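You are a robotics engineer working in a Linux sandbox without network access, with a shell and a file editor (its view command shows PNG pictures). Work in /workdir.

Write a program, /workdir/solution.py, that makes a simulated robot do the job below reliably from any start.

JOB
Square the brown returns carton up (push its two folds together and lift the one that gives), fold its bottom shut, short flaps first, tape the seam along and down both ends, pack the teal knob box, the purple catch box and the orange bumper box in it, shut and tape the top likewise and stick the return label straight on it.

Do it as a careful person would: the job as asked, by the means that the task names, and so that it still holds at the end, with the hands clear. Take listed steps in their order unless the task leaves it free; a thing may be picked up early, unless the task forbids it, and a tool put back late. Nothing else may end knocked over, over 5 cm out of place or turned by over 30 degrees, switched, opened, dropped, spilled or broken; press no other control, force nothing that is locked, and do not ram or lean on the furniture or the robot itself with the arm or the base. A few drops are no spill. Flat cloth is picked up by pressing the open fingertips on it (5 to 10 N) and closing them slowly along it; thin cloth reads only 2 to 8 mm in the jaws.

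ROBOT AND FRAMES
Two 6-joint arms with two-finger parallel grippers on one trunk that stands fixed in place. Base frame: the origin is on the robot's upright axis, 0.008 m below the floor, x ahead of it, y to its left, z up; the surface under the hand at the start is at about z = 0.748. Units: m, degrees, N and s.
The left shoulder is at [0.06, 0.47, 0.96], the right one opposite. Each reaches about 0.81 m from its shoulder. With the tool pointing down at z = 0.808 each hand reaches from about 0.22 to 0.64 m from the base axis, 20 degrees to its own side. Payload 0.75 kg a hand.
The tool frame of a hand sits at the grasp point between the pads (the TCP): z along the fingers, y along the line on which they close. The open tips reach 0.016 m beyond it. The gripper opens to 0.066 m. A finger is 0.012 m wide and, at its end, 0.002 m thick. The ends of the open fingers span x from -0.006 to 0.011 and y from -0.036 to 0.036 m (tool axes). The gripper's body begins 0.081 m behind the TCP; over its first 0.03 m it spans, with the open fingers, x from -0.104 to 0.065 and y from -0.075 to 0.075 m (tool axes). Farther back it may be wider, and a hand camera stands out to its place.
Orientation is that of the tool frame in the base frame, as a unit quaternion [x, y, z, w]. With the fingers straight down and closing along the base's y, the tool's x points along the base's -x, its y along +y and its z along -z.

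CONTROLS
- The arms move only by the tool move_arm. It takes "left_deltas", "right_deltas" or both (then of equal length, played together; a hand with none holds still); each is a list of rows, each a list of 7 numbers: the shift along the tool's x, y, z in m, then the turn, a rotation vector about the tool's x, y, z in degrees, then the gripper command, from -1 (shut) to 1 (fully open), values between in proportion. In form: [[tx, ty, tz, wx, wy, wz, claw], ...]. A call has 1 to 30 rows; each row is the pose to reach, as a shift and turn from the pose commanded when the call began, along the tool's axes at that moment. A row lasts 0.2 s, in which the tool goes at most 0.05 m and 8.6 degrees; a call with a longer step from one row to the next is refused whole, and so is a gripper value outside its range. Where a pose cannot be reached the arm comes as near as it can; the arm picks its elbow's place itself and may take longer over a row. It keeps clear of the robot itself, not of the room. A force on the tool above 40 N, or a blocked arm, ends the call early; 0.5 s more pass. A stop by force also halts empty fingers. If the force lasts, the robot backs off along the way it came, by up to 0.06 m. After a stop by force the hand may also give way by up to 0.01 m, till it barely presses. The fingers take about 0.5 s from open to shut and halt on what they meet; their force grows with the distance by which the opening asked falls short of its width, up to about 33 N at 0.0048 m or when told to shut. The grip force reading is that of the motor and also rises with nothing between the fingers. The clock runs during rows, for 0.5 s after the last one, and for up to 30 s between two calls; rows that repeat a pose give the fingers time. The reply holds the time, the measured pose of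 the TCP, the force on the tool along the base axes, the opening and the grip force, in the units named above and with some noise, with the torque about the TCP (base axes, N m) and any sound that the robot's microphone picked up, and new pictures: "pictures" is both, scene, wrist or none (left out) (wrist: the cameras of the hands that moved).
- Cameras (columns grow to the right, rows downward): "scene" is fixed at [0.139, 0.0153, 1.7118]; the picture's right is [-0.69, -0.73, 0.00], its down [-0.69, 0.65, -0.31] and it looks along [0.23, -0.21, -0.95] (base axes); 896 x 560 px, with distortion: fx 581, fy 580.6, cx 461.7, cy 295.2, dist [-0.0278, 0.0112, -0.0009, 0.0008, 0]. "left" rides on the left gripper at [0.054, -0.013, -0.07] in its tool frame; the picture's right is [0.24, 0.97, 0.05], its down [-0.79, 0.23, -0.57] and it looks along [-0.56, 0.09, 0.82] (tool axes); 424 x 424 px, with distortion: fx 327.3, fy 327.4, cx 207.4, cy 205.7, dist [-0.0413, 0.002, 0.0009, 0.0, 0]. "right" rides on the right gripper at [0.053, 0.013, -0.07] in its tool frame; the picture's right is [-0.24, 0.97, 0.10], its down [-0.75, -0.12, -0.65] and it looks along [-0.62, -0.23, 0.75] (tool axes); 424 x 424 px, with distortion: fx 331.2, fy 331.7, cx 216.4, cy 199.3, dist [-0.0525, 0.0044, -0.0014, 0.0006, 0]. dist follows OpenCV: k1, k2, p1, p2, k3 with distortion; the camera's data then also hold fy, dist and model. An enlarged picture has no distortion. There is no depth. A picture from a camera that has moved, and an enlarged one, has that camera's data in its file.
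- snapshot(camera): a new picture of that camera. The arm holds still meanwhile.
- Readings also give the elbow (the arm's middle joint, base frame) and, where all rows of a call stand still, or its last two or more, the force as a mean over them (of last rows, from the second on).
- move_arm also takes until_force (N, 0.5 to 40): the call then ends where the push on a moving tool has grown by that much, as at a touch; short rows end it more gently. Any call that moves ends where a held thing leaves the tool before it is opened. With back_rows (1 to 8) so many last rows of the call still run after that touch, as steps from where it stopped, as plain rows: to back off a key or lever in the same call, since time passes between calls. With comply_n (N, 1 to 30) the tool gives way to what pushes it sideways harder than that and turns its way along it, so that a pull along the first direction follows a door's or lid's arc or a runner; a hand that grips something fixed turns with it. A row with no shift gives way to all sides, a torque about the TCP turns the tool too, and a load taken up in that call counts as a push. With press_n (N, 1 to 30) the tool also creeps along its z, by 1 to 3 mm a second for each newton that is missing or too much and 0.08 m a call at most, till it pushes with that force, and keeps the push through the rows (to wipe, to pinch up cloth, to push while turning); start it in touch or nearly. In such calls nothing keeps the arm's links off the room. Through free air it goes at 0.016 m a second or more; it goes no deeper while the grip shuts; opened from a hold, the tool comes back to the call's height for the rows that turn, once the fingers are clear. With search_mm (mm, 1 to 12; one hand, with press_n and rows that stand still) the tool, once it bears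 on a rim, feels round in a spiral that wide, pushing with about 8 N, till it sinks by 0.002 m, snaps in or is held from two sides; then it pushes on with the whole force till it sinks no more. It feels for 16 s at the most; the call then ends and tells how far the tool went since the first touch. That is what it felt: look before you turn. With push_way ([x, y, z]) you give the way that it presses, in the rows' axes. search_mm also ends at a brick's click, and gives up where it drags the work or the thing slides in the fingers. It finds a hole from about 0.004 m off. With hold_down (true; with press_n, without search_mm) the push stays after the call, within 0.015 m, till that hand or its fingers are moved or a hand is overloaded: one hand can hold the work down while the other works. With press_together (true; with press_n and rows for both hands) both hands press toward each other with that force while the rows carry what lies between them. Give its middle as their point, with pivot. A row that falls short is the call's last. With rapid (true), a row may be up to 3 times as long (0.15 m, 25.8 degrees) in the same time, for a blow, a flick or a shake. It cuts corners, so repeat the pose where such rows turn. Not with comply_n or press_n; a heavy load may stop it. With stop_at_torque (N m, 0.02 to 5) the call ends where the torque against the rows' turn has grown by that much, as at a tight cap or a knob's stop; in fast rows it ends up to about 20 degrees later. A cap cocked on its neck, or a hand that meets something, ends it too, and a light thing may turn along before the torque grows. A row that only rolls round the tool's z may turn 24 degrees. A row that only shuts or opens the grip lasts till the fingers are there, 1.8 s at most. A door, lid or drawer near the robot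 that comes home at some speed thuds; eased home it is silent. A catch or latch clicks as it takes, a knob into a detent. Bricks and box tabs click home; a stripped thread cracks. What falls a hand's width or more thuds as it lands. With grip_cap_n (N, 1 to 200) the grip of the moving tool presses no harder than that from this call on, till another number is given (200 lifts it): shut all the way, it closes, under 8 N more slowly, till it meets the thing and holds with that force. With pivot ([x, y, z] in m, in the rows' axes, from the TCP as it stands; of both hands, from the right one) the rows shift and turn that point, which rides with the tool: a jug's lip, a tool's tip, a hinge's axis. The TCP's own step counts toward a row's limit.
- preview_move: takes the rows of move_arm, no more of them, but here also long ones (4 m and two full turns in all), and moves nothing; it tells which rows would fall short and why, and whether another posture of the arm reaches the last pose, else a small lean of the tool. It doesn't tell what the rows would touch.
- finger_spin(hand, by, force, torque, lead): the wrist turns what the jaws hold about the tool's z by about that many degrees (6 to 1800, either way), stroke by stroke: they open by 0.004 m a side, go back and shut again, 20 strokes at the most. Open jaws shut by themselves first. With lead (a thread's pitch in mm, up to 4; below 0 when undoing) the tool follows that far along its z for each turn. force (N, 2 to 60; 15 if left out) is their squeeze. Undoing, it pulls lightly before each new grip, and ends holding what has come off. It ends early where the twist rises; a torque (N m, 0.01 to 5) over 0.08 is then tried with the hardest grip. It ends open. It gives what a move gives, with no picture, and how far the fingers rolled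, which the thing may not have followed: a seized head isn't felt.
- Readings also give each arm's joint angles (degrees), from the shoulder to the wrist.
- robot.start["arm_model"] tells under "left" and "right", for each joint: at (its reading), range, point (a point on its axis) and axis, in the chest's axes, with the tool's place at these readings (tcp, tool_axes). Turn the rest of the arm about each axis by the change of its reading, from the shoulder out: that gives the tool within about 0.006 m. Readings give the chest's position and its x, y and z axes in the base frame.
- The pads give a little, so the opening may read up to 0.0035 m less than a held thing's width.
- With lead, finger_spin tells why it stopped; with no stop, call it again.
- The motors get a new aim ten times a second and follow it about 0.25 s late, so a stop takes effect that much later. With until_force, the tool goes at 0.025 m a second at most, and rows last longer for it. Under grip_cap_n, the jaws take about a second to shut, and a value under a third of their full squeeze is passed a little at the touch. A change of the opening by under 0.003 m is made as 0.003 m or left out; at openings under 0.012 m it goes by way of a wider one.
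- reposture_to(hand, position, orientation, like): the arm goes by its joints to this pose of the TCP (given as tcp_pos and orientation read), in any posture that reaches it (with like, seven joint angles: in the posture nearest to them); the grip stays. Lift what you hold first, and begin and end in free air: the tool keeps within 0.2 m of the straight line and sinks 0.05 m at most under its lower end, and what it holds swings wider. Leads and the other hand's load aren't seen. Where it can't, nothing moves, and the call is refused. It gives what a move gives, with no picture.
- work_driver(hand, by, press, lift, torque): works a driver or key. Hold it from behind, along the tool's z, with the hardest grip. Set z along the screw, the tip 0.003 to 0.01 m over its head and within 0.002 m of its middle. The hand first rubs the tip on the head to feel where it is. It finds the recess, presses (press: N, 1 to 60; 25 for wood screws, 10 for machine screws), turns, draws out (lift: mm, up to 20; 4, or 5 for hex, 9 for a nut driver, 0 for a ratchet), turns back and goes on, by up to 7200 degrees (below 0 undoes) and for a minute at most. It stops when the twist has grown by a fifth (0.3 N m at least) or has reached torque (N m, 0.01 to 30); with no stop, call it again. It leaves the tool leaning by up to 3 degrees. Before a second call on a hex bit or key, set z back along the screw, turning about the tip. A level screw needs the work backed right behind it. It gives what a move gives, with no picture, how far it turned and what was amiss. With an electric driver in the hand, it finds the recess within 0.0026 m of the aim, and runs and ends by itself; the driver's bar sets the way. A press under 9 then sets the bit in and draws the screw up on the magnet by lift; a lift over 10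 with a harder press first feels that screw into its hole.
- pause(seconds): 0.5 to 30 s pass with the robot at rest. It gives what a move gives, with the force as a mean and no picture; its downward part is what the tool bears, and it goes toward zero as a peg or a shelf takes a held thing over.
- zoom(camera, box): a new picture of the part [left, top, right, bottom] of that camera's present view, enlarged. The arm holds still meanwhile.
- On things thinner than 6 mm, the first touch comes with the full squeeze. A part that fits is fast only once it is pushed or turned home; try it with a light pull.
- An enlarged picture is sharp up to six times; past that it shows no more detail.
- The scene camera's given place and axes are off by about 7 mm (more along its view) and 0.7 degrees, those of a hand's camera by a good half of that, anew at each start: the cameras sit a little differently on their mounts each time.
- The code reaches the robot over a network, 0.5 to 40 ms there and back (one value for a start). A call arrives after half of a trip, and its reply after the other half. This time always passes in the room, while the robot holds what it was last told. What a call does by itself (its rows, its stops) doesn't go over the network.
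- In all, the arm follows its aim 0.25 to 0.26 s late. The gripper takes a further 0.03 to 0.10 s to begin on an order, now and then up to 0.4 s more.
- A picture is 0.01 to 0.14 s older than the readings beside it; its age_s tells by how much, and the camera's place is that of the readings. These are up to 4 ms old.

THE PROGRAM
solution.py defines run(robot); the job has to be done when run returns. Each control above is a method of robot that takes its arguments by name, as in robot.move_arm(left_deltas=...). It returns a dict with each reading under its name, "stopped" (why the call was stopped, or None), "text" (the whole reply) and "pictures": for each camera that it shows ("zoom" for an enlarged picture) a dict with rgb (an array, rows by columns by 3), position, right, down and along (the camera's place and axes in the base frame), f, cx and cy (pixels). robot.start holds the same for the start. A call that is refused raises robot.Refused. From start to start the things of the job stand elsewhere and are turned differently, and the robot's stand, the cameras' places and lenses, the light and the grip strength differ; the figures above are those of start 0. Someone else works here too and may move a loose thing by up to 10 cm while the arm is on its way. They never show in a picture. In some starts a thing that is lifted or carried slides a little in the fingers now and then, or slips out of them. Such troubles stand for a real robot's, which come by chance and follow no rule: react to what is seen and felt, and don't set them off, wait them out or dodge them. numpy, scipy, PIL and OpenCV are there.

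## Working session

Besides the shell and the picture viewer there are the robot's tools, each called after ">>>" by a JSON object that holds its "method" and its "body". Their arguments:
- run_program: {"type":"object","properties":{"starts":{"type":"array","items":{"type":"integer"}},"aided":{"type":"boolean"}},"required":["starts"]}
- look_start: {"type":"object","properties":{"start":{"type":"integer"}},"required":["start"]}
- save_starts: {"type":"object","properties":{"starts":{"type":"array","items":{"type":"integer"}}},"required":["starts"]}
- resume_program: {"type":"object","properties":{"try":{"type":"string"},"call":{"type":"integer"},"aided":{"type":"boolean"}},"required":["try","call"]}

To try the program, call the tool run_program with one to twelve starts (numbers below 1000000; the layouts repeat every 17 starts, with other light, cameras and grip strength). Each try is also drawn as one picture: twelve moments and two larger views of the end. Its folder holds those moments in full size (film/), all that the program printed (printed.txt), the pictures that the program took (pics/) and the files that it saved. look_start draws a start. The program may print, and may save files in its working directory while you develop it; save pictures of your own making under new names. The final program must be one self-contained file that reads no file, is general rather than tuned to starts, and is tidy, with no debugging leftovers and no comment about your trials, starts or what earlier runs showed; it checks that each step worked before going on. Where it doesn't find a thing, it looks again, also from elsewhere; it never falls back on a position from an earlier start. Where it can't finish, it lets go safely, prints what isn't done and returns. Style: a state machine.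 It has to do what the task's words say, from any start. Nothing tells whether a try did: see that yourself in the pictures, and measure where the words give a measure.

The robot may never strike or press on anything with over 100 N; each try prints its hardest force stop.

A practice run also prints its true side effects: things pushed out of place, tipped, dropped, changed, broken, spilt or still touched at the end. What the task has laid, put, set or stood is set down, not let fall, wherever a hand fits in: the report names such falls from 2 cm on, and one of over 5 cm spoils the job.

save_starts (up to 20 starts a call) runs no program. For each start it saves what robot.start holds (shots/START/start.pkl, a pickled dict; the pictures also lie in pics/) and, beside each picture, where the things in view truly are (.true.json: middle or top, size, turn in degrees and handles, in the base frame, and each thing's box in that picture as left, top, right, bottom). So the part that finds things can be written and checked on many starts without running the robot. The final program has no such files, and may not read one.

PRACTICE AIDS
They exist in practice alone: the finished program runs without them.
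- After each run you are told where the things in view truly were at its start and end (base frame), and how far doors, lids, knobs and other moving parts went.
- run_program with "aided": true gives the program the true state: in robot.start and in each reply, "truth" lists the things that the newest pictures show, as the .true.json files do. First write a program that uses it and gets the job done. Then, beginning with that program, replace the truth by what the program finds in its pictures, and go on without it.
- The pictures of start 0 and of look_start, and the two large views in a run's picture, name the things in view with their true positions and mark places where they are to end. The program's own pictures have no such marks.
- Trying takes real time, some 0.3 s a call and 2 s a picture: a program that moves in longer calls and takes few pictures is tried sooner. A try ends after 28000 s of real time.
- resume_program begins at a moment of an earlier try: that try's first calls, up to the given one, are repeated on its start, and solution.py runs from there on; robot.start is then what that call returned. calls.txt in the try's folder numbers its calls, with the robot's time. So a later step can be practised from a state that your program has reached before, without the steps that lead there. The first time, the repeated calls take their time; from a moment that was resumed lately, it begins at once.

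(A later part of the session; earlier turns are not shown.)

```bash
cd /workdir && cat src/p9c_job.py && cat src/q_run.py && cat exp/dev.py && cat B S F P
```

```text
# ---------------------------------------------------------------- the job

MOST_SETBACKS = 4  # in one state before the job is given up


class State(enum.Enum):
    SURVEY = enum.auto()
    MAKE_ROOM = enum.auto()
    OPEN_UP = enum.auto()
    SQUARE = enum.auto()
    SET_IN_PLACE = enum.auto()
    FOLD_SHORT = enum.auto()
    FOLD_LONG = enum.auto()
    TAKE_GUN = enum.auto()
    TAPE = enum.auto()
    RETURN_GUN = enum.auto()
    CHECK_TAPE = enum.auto()
    TURN_OVER = enum.auto()
    PACK = enum.auto()
    TAKE_LABEL = enum.auto()
    STICK_LABEL = enum.auto()
    RUB_LABEL = enum.auto()
    RECOVER = enum.auto()
    WITHDRAW = enum.auto()
    DONE = enum.auto()


class Job:
    """The state machine. Each state has a method of its name that returns the next state.

    A state that finds that its step has not worked raises Setback; it is then begun anew by way of RECOVER.
    """

    def __init__(self, robot):
        self.mover = Mover(robot)
        self.bench = Bench(self.mover)
        self.to_do = ["squaring up", "bottom", *BOXES, "top", LABEL]
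        self.strokes = []  # of the tape gun, still to be made on this seam
        self.work_spot = self.gun_home = None
        self.interrupted = State.SURVEY
        self.setbacks = Counter()

    @property
    def carton(self):
        return self.bench.things[CARTON]

    @property
    def step(self):
        return self.interrupted, len(self.to_do)

    def holds(self, name):
        return any(arm.cargo.name == name for arm in self.mover.arms.values())

    def set_back(self, state, trouble):
        """Counts a setback; after too many in one step, the job is wound up."""
        print(f"Setback in {state.name}: {trouble}")
        if state is not State.RECOVER:
            self.interrupted = state
        self.setbacks[self.step] += 1
        if self.setbacks[self.step] > MOST_SETBACKS:
            if self.interrupted is State.WITHDRAW:
                return State.DONE
            self.interrupted = State.WITHDRAW
        return State.RECOVER

    def survey(self):
        for hand in HANDS:
            self.mover.anchor(hand)
        self.bench.survey()
        LOG("edge", self.bench.edge)
        return State.MAKE_ROOM

    def make_room(self):
        bench = self.bench
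        goal = place_to_open(bench)
        LOG("drag", (goal - bench.things[FLAT].params)[:2])
        clear_boxes(bench, opening_room(self.mover, goal))
        if np.linalg.norm(goal - bench.things[FLAT].params) > 0.01:
            drag_flat(bench, goal)
        return State.OPEN_UP

    def open_up(self):
        pop_open(self.bench, (0, -0.0015, 0.001)[self.setbacks[self.step] % 3])
        return State.SQUARE

    def square(self):
        overfold(self.bench)
        require(abs(self.carton.corner - 90) < 10, "the carton is not square")
        self.to_do.remove("squaring up")
        return State.SET_IN_PLACE

    def set_in_place(self):
        bench = self.bench
        posture = UPRIGHT if self.carton.posture == UPRIGHT else BOTTOM_UP
        if self.work_spot is None or self.work_spot.posture != posture:
            self.work_spot = work_spot(bench, posture)
        goal = self.work_spot
        if self.carton.posture == goal.posture and alike(self.carton.params, goal.params):
            return State.PACK if self.to_do[0] in BOXES else State.FOLD_SHORT
        stand = next_stand(bench, goal)
        later = turning_room(goal, turning_spot(bench, goal)) if goal.posture == BOTTOM_UP else []
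        clear_boxes(bench, [stand.footprint, goal.footprint, *later])
        carry_by_flap(bench, stand)
        require(alike(self.carton.params, stand.params), "the carton is not where it was to stand")
        return State.SET_IN_PLACE

    def fold_short(self):
        sides = [side for side in SHORT_FLAPS if self.carton.flaps[side] < FOLDED]
        for side in sides:
            if self.carton.flaps[side] < HALF_FOLDED:
                fold_flap(self.bench, side)
            crease_flap(self.bench, side)
        self.bench.look(CARTON, step_back=True, flaps=sides)
        require(self.carton.flaps[SHORT_FLAPS].min() >= FOLDED, "a short flap has sprung back")
        return State.FOLD_LONG

    def fold_long(self):
        for side in LONG_FLAPS:
            if self.carton.flaps[side] < HALF_FOLDED:
                fold_flap(self.bench, side)
        self.bench.look(CARTON, step_back=True, flaps=LONG_FLAPS)
        require(self.carton.flaps[LONG_FLAPS].min() >= HALF_FOLDED, "a long flap has sprung back")
        self.strokes = STROKES.copy()
        return State.TAKE_GUN

    def take_gun(self):
        if not self.holds(GUN):
            grip_gun(self.bench)
            if self.gun_home is None:
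                self.gun_home = self.bench.things[GUN].params
            self.bench.lift(RIGHT, HELD_GUN, 0.06)
        return State.TAPE if self.strokes else State.RETURN_GUN

    def tape(self):
        if not self.holds(GUN):
            return State.TAKE_GUN
        tape_seam(self.bench, self.strokes)
        return State.RETURN_GUN

    def return_gun(self):
        if self.holds(GUN):
            lay_gun(self.bench, self.gun_home)
        if not alike(self.bench.look(GUN, [RIGHT]).params, self.gun_home, 1.8):
            return State.TAKE_GUN
        return State.CHECK_TAPE

    def check_tape(self):
        if self.strokes:
            return State.TAKE_GUN
        self.strokes = missing_strokes(self.bench)
        require(not self.strokes, "some tape is missing")
        self.gun_home = None
        return State.TURN_OVER if self.to_do.pop(0) == "bottom" else State.TAKE_LABEL

    def turn_over(self):
        if self.carton.posture != UPRIGHT:
            goal = turning_spot(self.bench, self.carton)
            clear_boxes(self.bench, turning_room(self.carton, goal))
            turn_over(self.bench, goal)
        return State.SET_IN_PLACE

    def pack(self):
        pack_box(self.bench, self.bench.things[self.to_do[0]])
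        self.to_do.pop(0)
        return State.PACK if self.to_do[0] in BOXES else State.FOLD_SHORT

    def take_label(self):
        take_label(self.bench)
        return State.STICK_LABEL

    def stick_label(self):
        if not self.holds(LABEL):
            return State.TAKE_LABEL
        stick_label(self.bench)
        return State.RUB_LABEL

    def rub_label(self):
        if abs(rub_label(self.bench)) < 5:
            self.to_do.remove(LABEL)
        return State.WITHDRAW

    def recover(self):
        self.bench.free_hands()
        for hand, arm in self.mover.arms.items():
            if arm.cargo.name in BOXES:
                put_box_back(self.bench, hand)
        if self.interrupted is not State.WITHDRAW:
            self.bench.find_carton()
        if self.interrupted in (State.OPEN_UP, State.SQUARE):
            return State.OPEN_UP if CARTON in self.bench.things else State.MAKE_ROOM
        if self.interrupted in (State.FOLD_SHORT, State.FOLD_LONG, State.PACK) and min(self.carton.flaps[LONG_FLAPS]) < UNFOLDED:
            return State.SET_IN_PLACE
        return self.interrupted

    def withdraw(self):
        if self.holds(GUN):
            lay_gun(self.bench, self.gun_home)
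        for hand, arm in self.mover.arms.items():
            if arm.cargo is not EMPTY:
                self.mover.let_down([hand])
                self.bench.free_hands()
        self.bench.park()
        return State.DONE


def run(robot):
    job, state = Job(robot), State.SURVEY
    setbacks = Counter()
    while state is not State.DONE:
        try:
            state = getattr(job, state.name.lower())()
        except (Setback, robot.Refused) as trouble:
            state = job.set_back(state, trouble)
    if job.to_do:
        print("Not done:", ", ".join(job.to_do))
def run(robot):
    robot = Spy(robot)
    if STATE: tag, job = RESTORE(robot); state = State[tag]
    else: job, state = Job(robot), State.SURVEY
    while True:
        SAVE(state.name, job)
        if state.name in (STOP, 'DONE'): break
        try:
            state = getattr(job, state.name.lower())()
        except Exception as e:
            LOG('FAIL', '<'.join(f.name for f in traceback.extract_tb(e.__traceback__)[:0:-1] if f.name not in ('play', '_play2', 'require')), repr(e)[:150]); job.bench.eyes.scene(vec(0.42, -0.15, 0.8), 0.4); LOG('T')
            if not isinstance(e, (Setback, robot.Refused)): LOG(traceback.format_exc()[-400:]); break
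            state = job.set_back(state, e)
def print(*a): LOG('PRINT', *a)
#!/bin/bash
cd /workdir; (python3 _e.py && echo > _e.py && ./build.sh "$@" && echo built) || echo "broken (" > solution.py
#!/usr/bin/env python3
# S [run]: compact state/failure summary of a run's starts
import sys,glob,re
N=sys.argv[1] if len(sys.argv)>1 else sorted(glob.glob('runs/*'))[-1].split('/')[1].split('_')[0]
for R in sorted(glob.glob(f'runs/{N}_*')):
    o=[];last=None
    for l in open(R+'/log.txt'):
        m=re.match(r'\[(\d+) (\d+)\] (==== STATE|FAIL) (.*)',l)
        if not m: continue
        if m[3]=='FAIL':
            t=re.sub(r"<.* (Setback|Refused)\(.(the |a )?",': ',m[4]).rstrip(')\'"')[:75]; o.append(f'[{m[1]} {t}]' if t!=last else f'[{m[1]} "]'); last=t
        elif m[4]!='RECOVER':
            s=''.join(w[:3 if i==0 else 2].capitalize() for i,w in enumerate(m[4].split('_')[:2])); o.append(f'{s}{m[1]}')
    print(R.split('_')[1]+':',' '.join(o[1:]),f'{m[2]}s' if m else '')
#!/bin/bash
# F start from to : terse log lines
W=${W:-230} ./G $1 $2 $3 | sed 's/ t90//; s/^\[\([0-9]*\) [0-9]*\]/\1/; s/  !! {.heard.://; s/\.0\b//g' | grep -v "!! {'stopped"; echo
#!/usr/bin/env python3
# P run cols width call...   montage of pictures by call number
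import sys,glob,subprocess,re
R=sorted(glob.glob(f'runs/{sys.argv[1]}*'))[-1] if '_' in sys.argv[1] else sorted(glob.glob(f'runs/*_start{sys.argv[1]}'))[-1]
calls=[int(l.split()[0]) for l in open(R+'/calls.txt') if re.search('snapshot|zoom',l)]
F=sorted(f for f in glob.glob(R+'/pics/*.png') if '/000_' not in f); M=dict(zip(calls[::-1],F[::-1]))
subprocess.run(['./mont.py','v/a.jpg',*sys.argv[2:4],*[M[int(c)] for c in sys.argv[4:]]])
```

```bash
cd /workdir && cat src/p1_geometry.py src/p2_motion.py
```

```text
"""Erects, tapes, packs and labels the returns carton with two arms.

Lengths are in metres, angles in degrees and forces in newtons, all in the base frame.
A hand's pose is (place of its fingertips, rotation matrix); a waypoint adds the claw command.
"""
import contextlib
import enum
import functools
import itertools
import math
import re
from collections import Counter, namedtuple

import cv2
import numpy as np
from scipy.optimize import least_squares
from scipy.sparse import coo_matrix
from scipy.sparse.csgraph import connected_components, dijkstra
from scipy.spatial.transform import Rotation


class Setback(Exception):
    """A step did not have the effect that it should have."""


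# ---------------------------------------------------------------- geometry

X, Y, Z = np.eye(3)
Slab = namedtuple("Slab", "centre axes half")


def vec(*values):
    return np.array(values, float)


def unit(v):
    return v / np.linalg.norm(v, axis=-1, keepdims=True)


def sin(angle):
    return np.sin(np.radians(angle))


def cos(angle):
    return np.cos(np.radians(angle))


def wrap(angle, period=360):
    return (angle + period / 2) % period - period / 2


def heading(azimuth):
    return vec(cos(azimuth), sin(azimuth), 0)


def azimuth_of(v):
    return math.degrees(math.atan2(v[1], v[0]))


def turn(axis, angle):
    """Rotation about the x (0), y (1) or z (2) axis; an array of angles gives a stack."""
    i, j = (axis + 1) % 3, (axis + 2) % 3
    matrix = np.zeros(np.shape(angle) + (3, 3))
    matrix[..., axis, axis] = 1
    matrix[..., i, i] = matrix[..., j, j] = cos(angle)
    matrix[..., j, i] = sin(angle)
    matrix[..., i, j] = -matrix[..., j, i]
    return matrix


def to_vector(matrix):
    return Rotation.from_matrix(matrix).as_rotvec(degrees=True)


def to_matrix(vector):
    return Rotation.from_rotvec(vector, degrees=True).as_matrix()


def angle_between(first, second):
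    return math.degrees(math.acos(np.clip((np.sum(first * second) - 1) / 2, -1, 1)))


def aim(azimuth, pitch, roll=0):
    """Fingers toward an azimuth, `pitch` below level; without roll they close horizontally."""
    return turn(2, azimuth) @ turn(1, 90 + pitch) @ turn(2, roll)


def frame(along, closing):
    """Fingers along one direction, closing as nearly as possible along another."""
    z = unit(along)
    y = unit(closing - z * (closing @ z))
    return np.column_stack([np.cross(y, z), y, z])


def distance_to(slab, points):
    """Signed distance from points to a slab."""
    beyond = np.abs((points - slab.centre) @ slab.axes) - slab.half
    return np.linalg.norm(np.maximum(beyond, 0), axis=-1) + np.minimum(beyond.max(-1), 0)


# ---------------------------------------------------------------- arm model

LEFT, RIGHT = HANDS = ("left", "right")
SHOULDER = {LEFT: vec(0.06, 0.47, 0.96), RIGHT: vec(0.06, -0.47, 0.96)}
MIRROR = {LEFT: vec(-1, 1, 1, -1, 1, -1), RIGHT: np.ones(6)}
UPPER_ARM = vec(0.05955, 0, 0.3)
FOREARM = 0.3
HAND_LENGTH = 0.2157
TIPS_PAST_TCP = 0.016
PAD_MIDDLE = vec(0.003, 0, 0)
CAMERA_PLACE = vec(0.054, 0, -0.086)
JOINT_LOW = vec(-170, -100, 42, -174, -102, -174)
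JOINT_HIGH = vec(170, 68, 172, 174, 123, 174)
JOINT_STIFFNESS = vec(70, 265, 227, 78, 37, 10.4)  # N m per radian
SHOULDER_PLATE = Slab(vec(-0.12, 0, 0.73), np.eye(3), vec(0.3, 0.62, 0.105))

# Balls (x, y, z, radius) that cover the hand, in its axes and from its fingertips.
FINGER_BALLS = np.array([(0.002, 0.002, -0.007, 0.007), (0, 0.007, -0.024, 0.012),
                         (0, 0.012, -0.046, 0.018), (0, 0.012, -0.072, 0.026)])
BODY_BALLS = np.array([(0, y, -0.106, 0.026) for y in (-0.053, -0.02, 0.02, 0.053)]
                      + [(0, 0, z, 0.038) for z in (-0.145, -0.18, -0.216)]
                      + [(0.05, 0, -0.098, 0.022), (-0.05, 0, -0.145, 0.028),
                         (-0.098, 0, -0.138, 0.035)])
NO_BALLS = np.zeros((0, 4))


def chain(hand, q):
    """Elbow, wrist, forearm axes and hand axes for joint angles (or a stack of them)."""
    base = turn(2, q[..., 0])
    elbow = SHOULDER[hand] + base @ turn(1, q[..., 1]) @ UPPER_ARM
    forearm = base @ turn(1, q[..., 1] + q[..., 2] - 90)
    axes = forearm @ turn(0, q[..., 3]) @ turn(1, q[..., 4]) @ turn(0, q[..., 5]) @ turn(1, 90)
    return elbow, elbow + FOREARM * forearm[..., 0], forearm, axes


def forward(hand, q):
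    _, wrist, _, axes = chain(hand, q)
    return wrist + HAND_LENGTH * axes[..., 2], axes


def inverse(hand, place, axes):
    """Joint angles for a pose; out of reach, those of the stretched arm."""
    wrist = place - HAND_LENGTH * axes[:, 2] - SHOULDER[hand]
    upper, span = np.linalg.norm(UPPER_ARM), np.linalg.norm(wrist)
    kink = math.degrees(math.atan2(UPPER_ARM[0], UPPER_ARM[2]))

    def corner(a, b, opposite):
        return math.degrees(math.acos(np.clip((a * a + b * b - opposite ** 2) / (2 * a * b), -1, 1)))

    waist = azimuth_of(wrist)
    shoulder = math.degrees(math.acos(wrist[2] / span)) - corner(upper, span, FOREARM) - kink
    elbow = 180 - corner(upper, FOREARM, span) + kink
    rest = (turn(2, waist) @ turn(1, shoulder + elbow - 90)).T @ axes @ turn(1, -90)
    wrist_angles = np.degrees([math.atan2(rest[1, 0], -rest[2, 0]),
                               math.acos(np.clip(rest[0, 0], -1, 1)),
                               math.atan2(rest[0, 1], rest[0, 2])])
    return vec(waist, shoulder, elbow, *wrist_angles)


def other_wrist(q):
    """The joint angles that give the same pose with the wrist bent the other way."""
    return wrap(q * (1, 1, 1, 1, -1, 1) + (0, 0, 0, 180, 0, 180))


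def nearest(q, like):
    ways = like + wrap(np.array([q, other_wrist(q)]) - like)
    return ways[abs(ways - like).sum(1).argmin()]


def deflection(hand, q, point, force):
    """How far the soft joints must be aimed beyond q to exert a force at a point."""
    elbow, wrist, forearm, axes = chain(hand, q)
    directions = np.array([Z, forearm[:, 1], forearm[:, 1], forearm[:, 0],
                           forearm @ turn(0, q[3]) @ Y, axes[:, 2]])
    origins = np.array([SHOULDER[hand], SHOULDER[hand], elbow, wrist, wrist, wrist])
    return np.degrees(np.cross(directions, point - origins) @ force / JOINT_STIFFNESS)


def friction_lead(q, sense):
    """How far the joints must be aimed beyond q against their sag and friction."""
    forearm = turn(1, q[1] + q[2] - 90) @ turn(0, q[3])
    fingers = forearm @ turn(1, q[4]) @ X
    hand = 0.15 * np.cross(Z, fingers)
    elbow = 0.6 * forearm[0, 0] + 0.15 * fingers[0]
    load = vec(0, sin(q[1] + 11.2) + elbow, elbow, hand @ forearm[:, 0], hand @ forearm[:, 1], 0)
    friction = vec(0.13, 0.15, 0.25, 0.27, 0.3, 0.19) + vec(0, 0.61, 0.42, 0, 0, 0) * abs(load)
    return sense * friction - vec(0, 0.94, 0.66, 3.3, 2.3, 0) * load


def hand_balls(claw):
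    finger = FINGER_BALLS + vec(0, 0.0165 * (claw + 1), 0, 0)
    return np.vstack([finger, finger * vec(1, -1, 1, 1), BODY_BALLS])


def arm_balls(hand, q, claw, cargo=NO_BALLS):
    """Centres and radii of balls that cover an arm and what it holds."""
    elbow, wrist, _, axes = chain(hand, q)
    elbow, wrist = elbow[..., None, :], wrist[..., None, :]
    local = np.vstack([hand_balls(claw), cargo])
    share = np.linspace(0, 0.85, 6)[:, None]
    centres = [wrist + (local[:, :3] + HAND_LENGTH * Z) @ np.swapaxes(axes, -1, -2),
               elbow + share * (wrist - elbow), elbow + share * (SHOULDER[hand] - elbow)]
    return np.concatenate(centres, -2), np.r_[local[:, 3], [0.042] * 6, [0.06] * 6]


# ---------------------------------------------------------------- motion

ROW_TIME = 0.2
JOINT_STEP = vec(5, 4.5, 6, 10, 8, 10)  # degrees per row through free air
SAFE_GAP = 0.03
MOST_LAG = 0.045  # a hand that trails its command by much more counts as blocked
NOUGHT = np.zeros(3)
OPEN, SHUT = 1.0, -1.0

# Where a hand's fingertips are to be, how it is turned, its claw, the force that it exerts and,
# where that matters, the sign of its wrist's bend.
Waypoint = namedtuple("Waypoint", "place axes claw force bend", defaults=[NOUGHT, 0])

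# What a hand holds: its name, width and weight and, in the hand's axes, its covering balls, its centre
# of mass, the point with which it presses and a direction that must not come to point downward.
Cargo = namedtuple("Cargo", "name width weight balls centre nose upside", defaults=[NOUGHT] * 3)
EMPTY = Cargo(None, 0, 0, NO_BALLS)


def require(condition, trouble):
    if not condition:
        raise Setback(trouble)


def moved(waypoint, by):
    """The waypoint shifted and relieved of its force."""
    return Waypoint(waypoint.place + by, waypoint.axes, waypoint.claw)


def line(start, end, count):
    """Evenly spaced waypoints after `start` and up to `end`."""
    shares = np.arange(1, count + 1)[:, None] / count
    turns = start.axes @ to_matrix(shares * to_vector(start.axes.T @ end.axes))
    return [Waypoint(start.place + share * (end.place - start.place), axes, end.claw,
                     start.force + share * (end.force - start.force)) for share, axes in zip(shares, turns)]


def rows_needed(start, end, speed):
    return math.ceil(max(np.linalg.norm(end.place - start.place) / (speed * ROW_TIME),
                         np.linalg.norm(end.force - start.force) / 2, angle_between(start.axes, end.axes) / 6, 1))


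def rows_apart(q, other_q):
    return np.linalg.norm((q - other_q) / JOINT_STEP, axis=-1)


def joint_line(start, end):
    return np.linspace(start, end, int(2 * rows_apart(start, end)) + 2)


def claw_for(opening):
    return min(opening / 0.033 - 1, OPEN)


class Arm:
    """One arm: its calibration, what it was last told and what it holds."""

    def __init__(self, hand):
        self.hand = hand
        self.offset = np.zeros(6)  # true joint angles less the read ones
        self.mount = np.zeros(6)  # shift and turn of its camera from the stated place
        self.sense = np.zeros(6)  # the way each joint last moved
        self.claw, self.force = OPEN, NOUGHT
        self.cargo = EMPTY
        self.q = None  # true joint angles that it is meant to have
        self.sent = None  # TCP pose that the robot holds as its command

    @property
    def pose(self):
        return forward(self.hand, self.q)

    @property
    def waypoint(self):
        return Waypoint(*self.pose, self.claw, self.force)

    def margin(self, q):
        """Degrees left to the nearest joint limit."""
        read = q - self.offset
        return np.minimum(read - JOINT_LOW, JOINT_HIGH - read).min(-1)

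    def follow(self, q, path):
        """The joint angles at each of some closely spaced waypoints, going on from q."""
        return [q := nearest(inverse(self.hand, waypoint.place, waypoint.axes), q) for waypoint in path]

    def postures(self, path):
        """The joint angles at each waypoint, with the wrist bent the way that suits the whole path."""
        q = [inverse(self.hand, path[0].place, path[0].axes)]
        for start, end in zip(path, path[1:]):
            q += self.follow(q[-1], [end])
            if abs(q[-1][3] - q[-2][3]) > 30 or q[-1][4] * q[-2][4] < 0:
                q[-1] = self.follow(q[-2], line(start, end, rows_needed(start, end, 0.07)))[-1]
        q = np.array(q)
        other = other_wrist(q[0]) + (q - q[0]) * (1, 1, 1, 1, -1, 1)
        if path[0].bend:
            return q if path[0].bend > 0 else other
        return max(q, other, key=lambda way: min(self.margin(way).min(), 30) - abs(way[0] - self.q).sum() / 60)

    def balls(self, q=None, claw=None):
        return arm_balls(self.hand, self.q if q is None else q,
                         self.claw if claw is None else claw, self.cargo.balls)

    def strained(self):
        """The joint angles to aim at, so that the soft joints bear the cargo and exert the force."""
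        place, axes = self.pose
        return (self.q + deflection(self.hand, self.q, place + axes @ self.cargo.centre, self.cargo.weight * Z)
                + deflection(self.hand, self.q, place + axes @ self.cargo.nose, self.force))

    def rows(self, steps):
        """Rows for move_arm that bring the arm truly to each (q, claw, force) in turn."""
        origin, origin_axes = self.sent
        rows = []
        for step in steps:
            before = self.strained()
            self.q, self.claw, self.force = step
            self.sense = np.clip(self.sense + (self.strained() - before) / 0.3, -1, 1)
            place, axes = forward(self.hand, self.strained() + friction_lead(self.q, self.sense) - self.offset)
            self.sent = place - TIPS_PAST_TCP * axes[:, 2], axes
            shift = (self.sent[0] - origin) @ origin_axes
            rows.append([float(v) for v in (*shift, *to_vector(origin_axes.T @ axes), self.claw)])
        return rows


class Mover:
    """Moves both arms, along straight lines or on planned paths round the known obstacles."""

    def __init__(self, robot):
        self.robot = robot
        self.reading = robot.start
        self.arms = {hand: Arm(hand) for hand in HANDS}
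        self.obstacles = {"shoulder plate": [SHOULDER_PLATE]}
        self.sounds = []

    def read_pose(self, hand):
        axes = Rotation.from_quat(self.reading[hand + "_orientation"]).as_matrix()
        return vec(*self.reading[hand + "_tcp_pos"]), axes

    def read_joints(self, hand):
        place, axes = self.read_pose(hand)
        return nearest(inverse(hand, place + TIPS_PAST_TCP * axes[:, 2], axes),
                       MIRROR[hand] * np.delete(self.reading[hand + "_joint angles"], 2))

    def true_joints(self, hand):
        return self.read_joints(hand) + self.arms[hand].offset

    def true_pose(self, hand):
        return forward(hand, self.true_joints(hand))

    def error(self, hand):
        return self.true_pose(hand)[0] - self.arms[hand].pose[0]

    def closing_in(self):
        """How much nearer to each other the hands are than their waypoints."""
        return (self.error(LEFT) - self.error(RIGHT)) @ unit(self.arms[RIGHT].pose[0] - self.arms[LEFT].pose[0])

    def opening(self, hand):
        return self.reading[hand + "_gripper_width"]

    def empty(self, hands):
        return [hand for hand in hands if self.arms[hand].cargo is EMPTY]

    def holding(self, hand):
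        width = self.arms[hand].cargo.width
        return width - min(0.006, 0.7 * width) <= self.opening(hand) < width + 0.006

    def check_hold(self, hand):
        require(self.holding(hand), f"the {self.arms[hand].cargo.name} is not in the fingers")

    def adopt(self, hand):
        """Takes the measured pose as the commanded one, as the robot does after a stop."""
        arm = self.arms[hand]
        arm.sent, arm.q = self.read_pose(hand), self.true_joints(hand)
        arm.sense, arm.force = np.zeros(6), NOUGHT

    def anchor(self, hand):
        """Commands the present pose outright, so that later rows have a known origin."""
        for _ in range(4):
            self.adopt(hand)
            try:
                self.reading = self.robot.reposture_to(
                    hand=hand, position=list(self.reading[hand + "_tcp_pos"]),
                    orientation=list(self.reading[hand + "_orientation"]), like=list(self.reading[hand + "_joint angles"]))
                return
            except self.robot.Refused:  # the hand is too near the robot's body
                away = (0.008 * (X + Z) @ self.read_pose(hand)[1]).tolist()
                self.reading = self.robot.move_arm(**{hand + "_deltas": [[*away, 0, 0, 0, self.arms[hand].claw]] * 2})

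    def play(self, steps, hold=1, tries=3, **options):
        """Plays a list of (q, claw, force) for each hand named, one row apiece."""
        length = max(map(len, steps.values())) + hold
        steps = {hand: s + s[-1:] * (length - len(s)) for hand, s in steps.items()}
        for first in range(0, length, 30):
            rows = {hand + "_deltas": self.arms[hand].rows(s[first:first + 30]) for hand, s in steps.items()}
            self.reading = self.robot.move_arm(**rows, **options)
            self.sounds += str(self.reading.get("heard") or "").replace(",", " ").split()
            if self.reading["stopped"]:
                for hand in steps:
                    self.adopt(hand)
                raise Setback(f"the move was stopped: {self.reading['stopped']}")
            if short := re.search(r"out of reach.*?row (\d+)", self.reading["text"]):
                return self.play_on({hand: s[min(first + int(short[1]), length - 1):] for hand, s in steps.items()}, tries - 1)
        for hand in steps:
            self.arms[hand].q = nearest(self.arms[hand].q, self.true_joints(hand))

    def play_on(self, steps, tries):
        """Takes up the steps that were left when a row fell short."""
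        for hand in steps:
            self.anchor(hand)
        if tries and all(rows_apart(self.arms[hand].q, s[0][0]) < 8 for hand, s in steps.items()):
            self.play({hand: [(q, *s[0][1:]) for q in joint_line(self.arms[hand].q, s[0][0])] + s
                       for hand, s in steps.items()}, 0, tries)
        else:
            require(all(np.linalg.norm(forward(hand, s[-1][0])[0] - self.arms[hand].pose[0]) < 0.012
                        for hand, s in steps.items()), "a move fell short")

    def go(self, speed=0.12, hold=1, **paths):
        """Takes each hand named along straight lines through its waypoints, in step."""
        lines = {hand: [self.arms[hand].waypoint] for hand in paths}
        for ends in zip(*paths.values()):
            count = max(rows_needed(lines[hand][-1], end, speed) for hand, end in zip(paths, ends))
            for hand, end in zip(paths, ends):
                lines[hand] += line(lines[hand][-1], end, count)
        joints = {hand: np.array(self.arms[hand].follow(self.arms[hand].q, lines[hand])) for hand in paths}
        splits = np.ceil(np.max([abs(np.diff(q, axis=0)).max(1) for q in joints.values()], axis=0) / 10 + 1e-6)
        steps = {}
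        for hand, q in joints.items():
            margins = self.arms[hand].margin(q)
            if margins.min() < min(margins[0] - 0.5, 0):
                LOG("reach", hand, q[margins.argmin()], margins.argmin(), len(q))
                raise Setback(f"a move is beyond the {hand} arm's reach")
            steps[hand] = [(part, waypoint.claw, waypoint.force)
                           for start, end, waypoint, split in zip(q, q[1:], lines[hand][1:], splits)
                           for part in np.linspace(start, end, int(split) + 1)[1:]]
        self.play(steps, hold)

    def shift(self, speed=0.12, hold=1, **shifts):
        self.go(speed, hold, **{hand: [moved(self.arms[hand].waypoint, by)] for hand, by in shifts.items()})

    def bear(self, hand, force, miss_of):
        """Presses on a surface at the hand, feeling for it by `miss_of`; returns how far off it was."""
        start, off = self.arms[hand].waypoint, NOUGHT
        for _ in range(3):
            self.go(0.04, 1, **{hand: [moved(start, off)._replace(force=force)]})
            miss = miss_of()
            LOG("  bear", miss)
            if abs(miss) < 0.003:
                break
            off = off + miss * unit(force)
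        return off

    def let_down(self, hands):
        """Lowers hands until what they hold rests on something."""
        for _ in range(30):
            starts = {hand: self.arms[hand].waypoint for hand in hands}
            self.go(0.06, **{hand: [start._replace(place=start.place - 0.01 * Z)] for hand, start in starts.items()})
            if np.mean([self.error(hand)[2] for hand in hands]) > 0.007:
                break
        for hand in hands:
            self.arms[hand].cargo = EMPTY

    def change_wrist(self, hand, path):
        """Goes to the start of a path through the straight wrist, the cargo's nose taking the shortest way."""
        arm = self.arms[hand]

        def nose(q):
            place, axes = forward(hand, q)
            return place + axes @ arm.cargo.nose

        route = joint_line(arm.q, arm.postures(path)[0])
        for q, target in zip(route, np.linspace(nose(route[0]), nose(route[-1]), len(route))):
            q[:3] = least_squares(lambda upper: nose(np.r_[upper, q[3:]]) - target, q[:3]).x
        self.play({hand: [(q, arm.claw, NOUGHT) for q in route]})

    def grip(self, hand, claw, hold=3, **options):
        self.play({hand: [(self.arms[hand].q, claw, self.arms[hand].force)]}, hold, **options)

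    def wait(self, seconds):
        self.reading = self.robot.pause(seconds=seconds)

    def clearance(self, hand, q, claw=None, ignore=(), other_q=None):
        """Least gap to the obstacles, and to the other arm unless "arm" is to be ignored."""
        centres, radii = self.arms[hand].balls(q, claw)
        gaps = [(distance_to(slab, centres) - radii).min(-1)
                for name, slabs in self.obstacles.items() if name not in ignore for slab in slabs]
        column = Slab(SHOULDER[hand] - 0.06 * Z, np.eye(3), vec(0.06, 0.06, 0.1))
        gaps.append((distance_to(column, centres) - radii)[..., :-12].min(-1))
        if "arm" not in ignore:
            others, other_radii = self.arms[LEFT if hand == RIGHT else RIGHT].balls(other_q)
            apart = np.linalg.norm(centres[..., None, :] - others[..., None, :, :], axis=-1)
            gaps.append((apart - radii[:, None] - other_radii).min((-1, -2)))
        return np.min(gaps, axis=0)

    def ease(self, hand, path, ignore=()):
        """How easily a hand passes through waypoints: 1 with ample room, below 0 not at all."""
        q = self.arms[hand].postures(path)
        gaps = self.clearance(hand, q, max(waypoint.claw for waypoint in path), ("arm", *ignore))
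        return min((self.arms[hand].margin(q).min() - 1) / 8, (q[:, 2].min() - 48) / 12,
                   0.45 + abs(q[:, 4]).min() / 50, gaps.min() / 0.015, 1)

    def plan(self, hand, goal, claw, other_q):
        """Joint angles, row by row, of a free route: random trees grown from both ends, then pulled taut."""
        arm = self.arms[hand]
        ends = np.array([arm.q, goal])
        end_gaps = self.clearance(hand, ends, claw, other_q=other_q) - 0.004
        random = np.random.default_rng(0)

        def reached(start, end):
            way = joint_line(start, end)
            wanted = np.minimum((end_gaps + 0.004 * rows_apart(way[:, None], ends)).min(1), SAFE_GAP)
            free = self.clearance(hand, way, claw, other_q=other_q) > wanted
            free &= (forward(hand, way)[1] @ arm.cargo.upside)[:, 2] > -0.2
            return end if free.all() else way[max(free.argmin() - 2, 0)]

        def grown(tree, target):
            route = min(tree, key=lambda route: rows_apart(route[-1], target))
            tree.append(route + [reached(route[-1], target)])
            return tree[-1][-1]

        trees, target = ([[arm.q]], [[goal]]), goal
        for attempt in range(1, 500):
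            meeting = grown(trees[1 - attempt % 2], target)
            if grown(trees[attempt % 2], meeting) is meeting:
                break
            spread = min(1 + attempt / 8, 7)
            target = arm.q + np.clip(random.uniform(-0.3, 1.3), 0, 1) * (goal - arm.q)
            target += random.normal(size=6) * random.uniform(0, spread) * JOINT_STEP
            target[1] -= random.uniform(0, 8 * spread)
            target = target.clip(JOINT_LOW + 8, JOINT_HIGH - 8)
        else:
            raise Setback(f"there is no free path for the {hand} arm")
        corners = trees[0][-1] + trees[1][-1][-2::-1]
        route = np.vstack([joint_line(a, b) for a, b in zip(corners, corners[1:])])
        for _ in range(60 * (attempt > 1)):
            first, last = np.sort(random.integers(-4, len(route) + 4, 2)).clip(0, len(route) - 1)
            if (reached(route[first], route[last]) == route[last]).all():
                route = np.vstack([route[:first], joint_line(route[first], route[last]), route[last + 1:]])
        return self.paced(hand, route)

    @staticmethod
    def paced(hand, q):
        """Spreads rows over a path in joint space, easing in and out."""
        places, axes = forward(hand, q)
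        effort = np.max([np.linalg.norm(np.diff(places, axis=0), axis=1) / 0.036,
                         [angle_between(a, b) / 6.5 for a, b in zip(axes, axes[1:])],
                         abs(np.diff(q, axis=0) / JOINT_STEP).max(1)], axis=0)
        done = np.r_[0, np.cumsum(effort + 1e-9)]
        pace = np.r_[0.4, np.ones(math.ceil(done[-1]) - 1), 0.5, 0.2]
        marks = np.cumsum(pace) / pace.sum() * done[-1]
        return np.column_stack([np.interp(marks, done, joint) for joint in q.T])

    def travel(self, hold=1, **paths):
        """Takes each hand named to the start of its path on a free route; both at once where that is safe."""
        routes = {}
        for hand, path in paths.items():
            arm = self.arms[hand]
            goal = arm.postures(path)[0]
            if arm.margin(goal) < 0:
                LOG("reach", hand, goal)
                raise Setback(f"a place is beyond the {hand} arm's reach")
            other_q = next(iter(routes.values()))[-1] if routes else None
            routes[hand] = self.plan(hand, goal, max(path[0].claw, arm.claw), other_q)
        steps = {hand: [(q, paths[hand][0].claw, NOUGHT) for q in route] for hand, route in routes.items()}
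        if len(routes) == 2:
            rows = np.arange(max(map(len, routes.values())))
            left, right = (routes[hand].take(rows, axis=0, mode="clip") for hand in HANDS)
            gaps = self.clearance(LEFT, left, ignore=self.obstacles, other_q=right)
            if gaps.min() < min(SAFE_GAP, gaps[0], gaps[-1]):
                first = next(iter(paths))
                self.play({first: steps.pop(first)}, 0)
        if steps:
            self.play(steps, hold)
```

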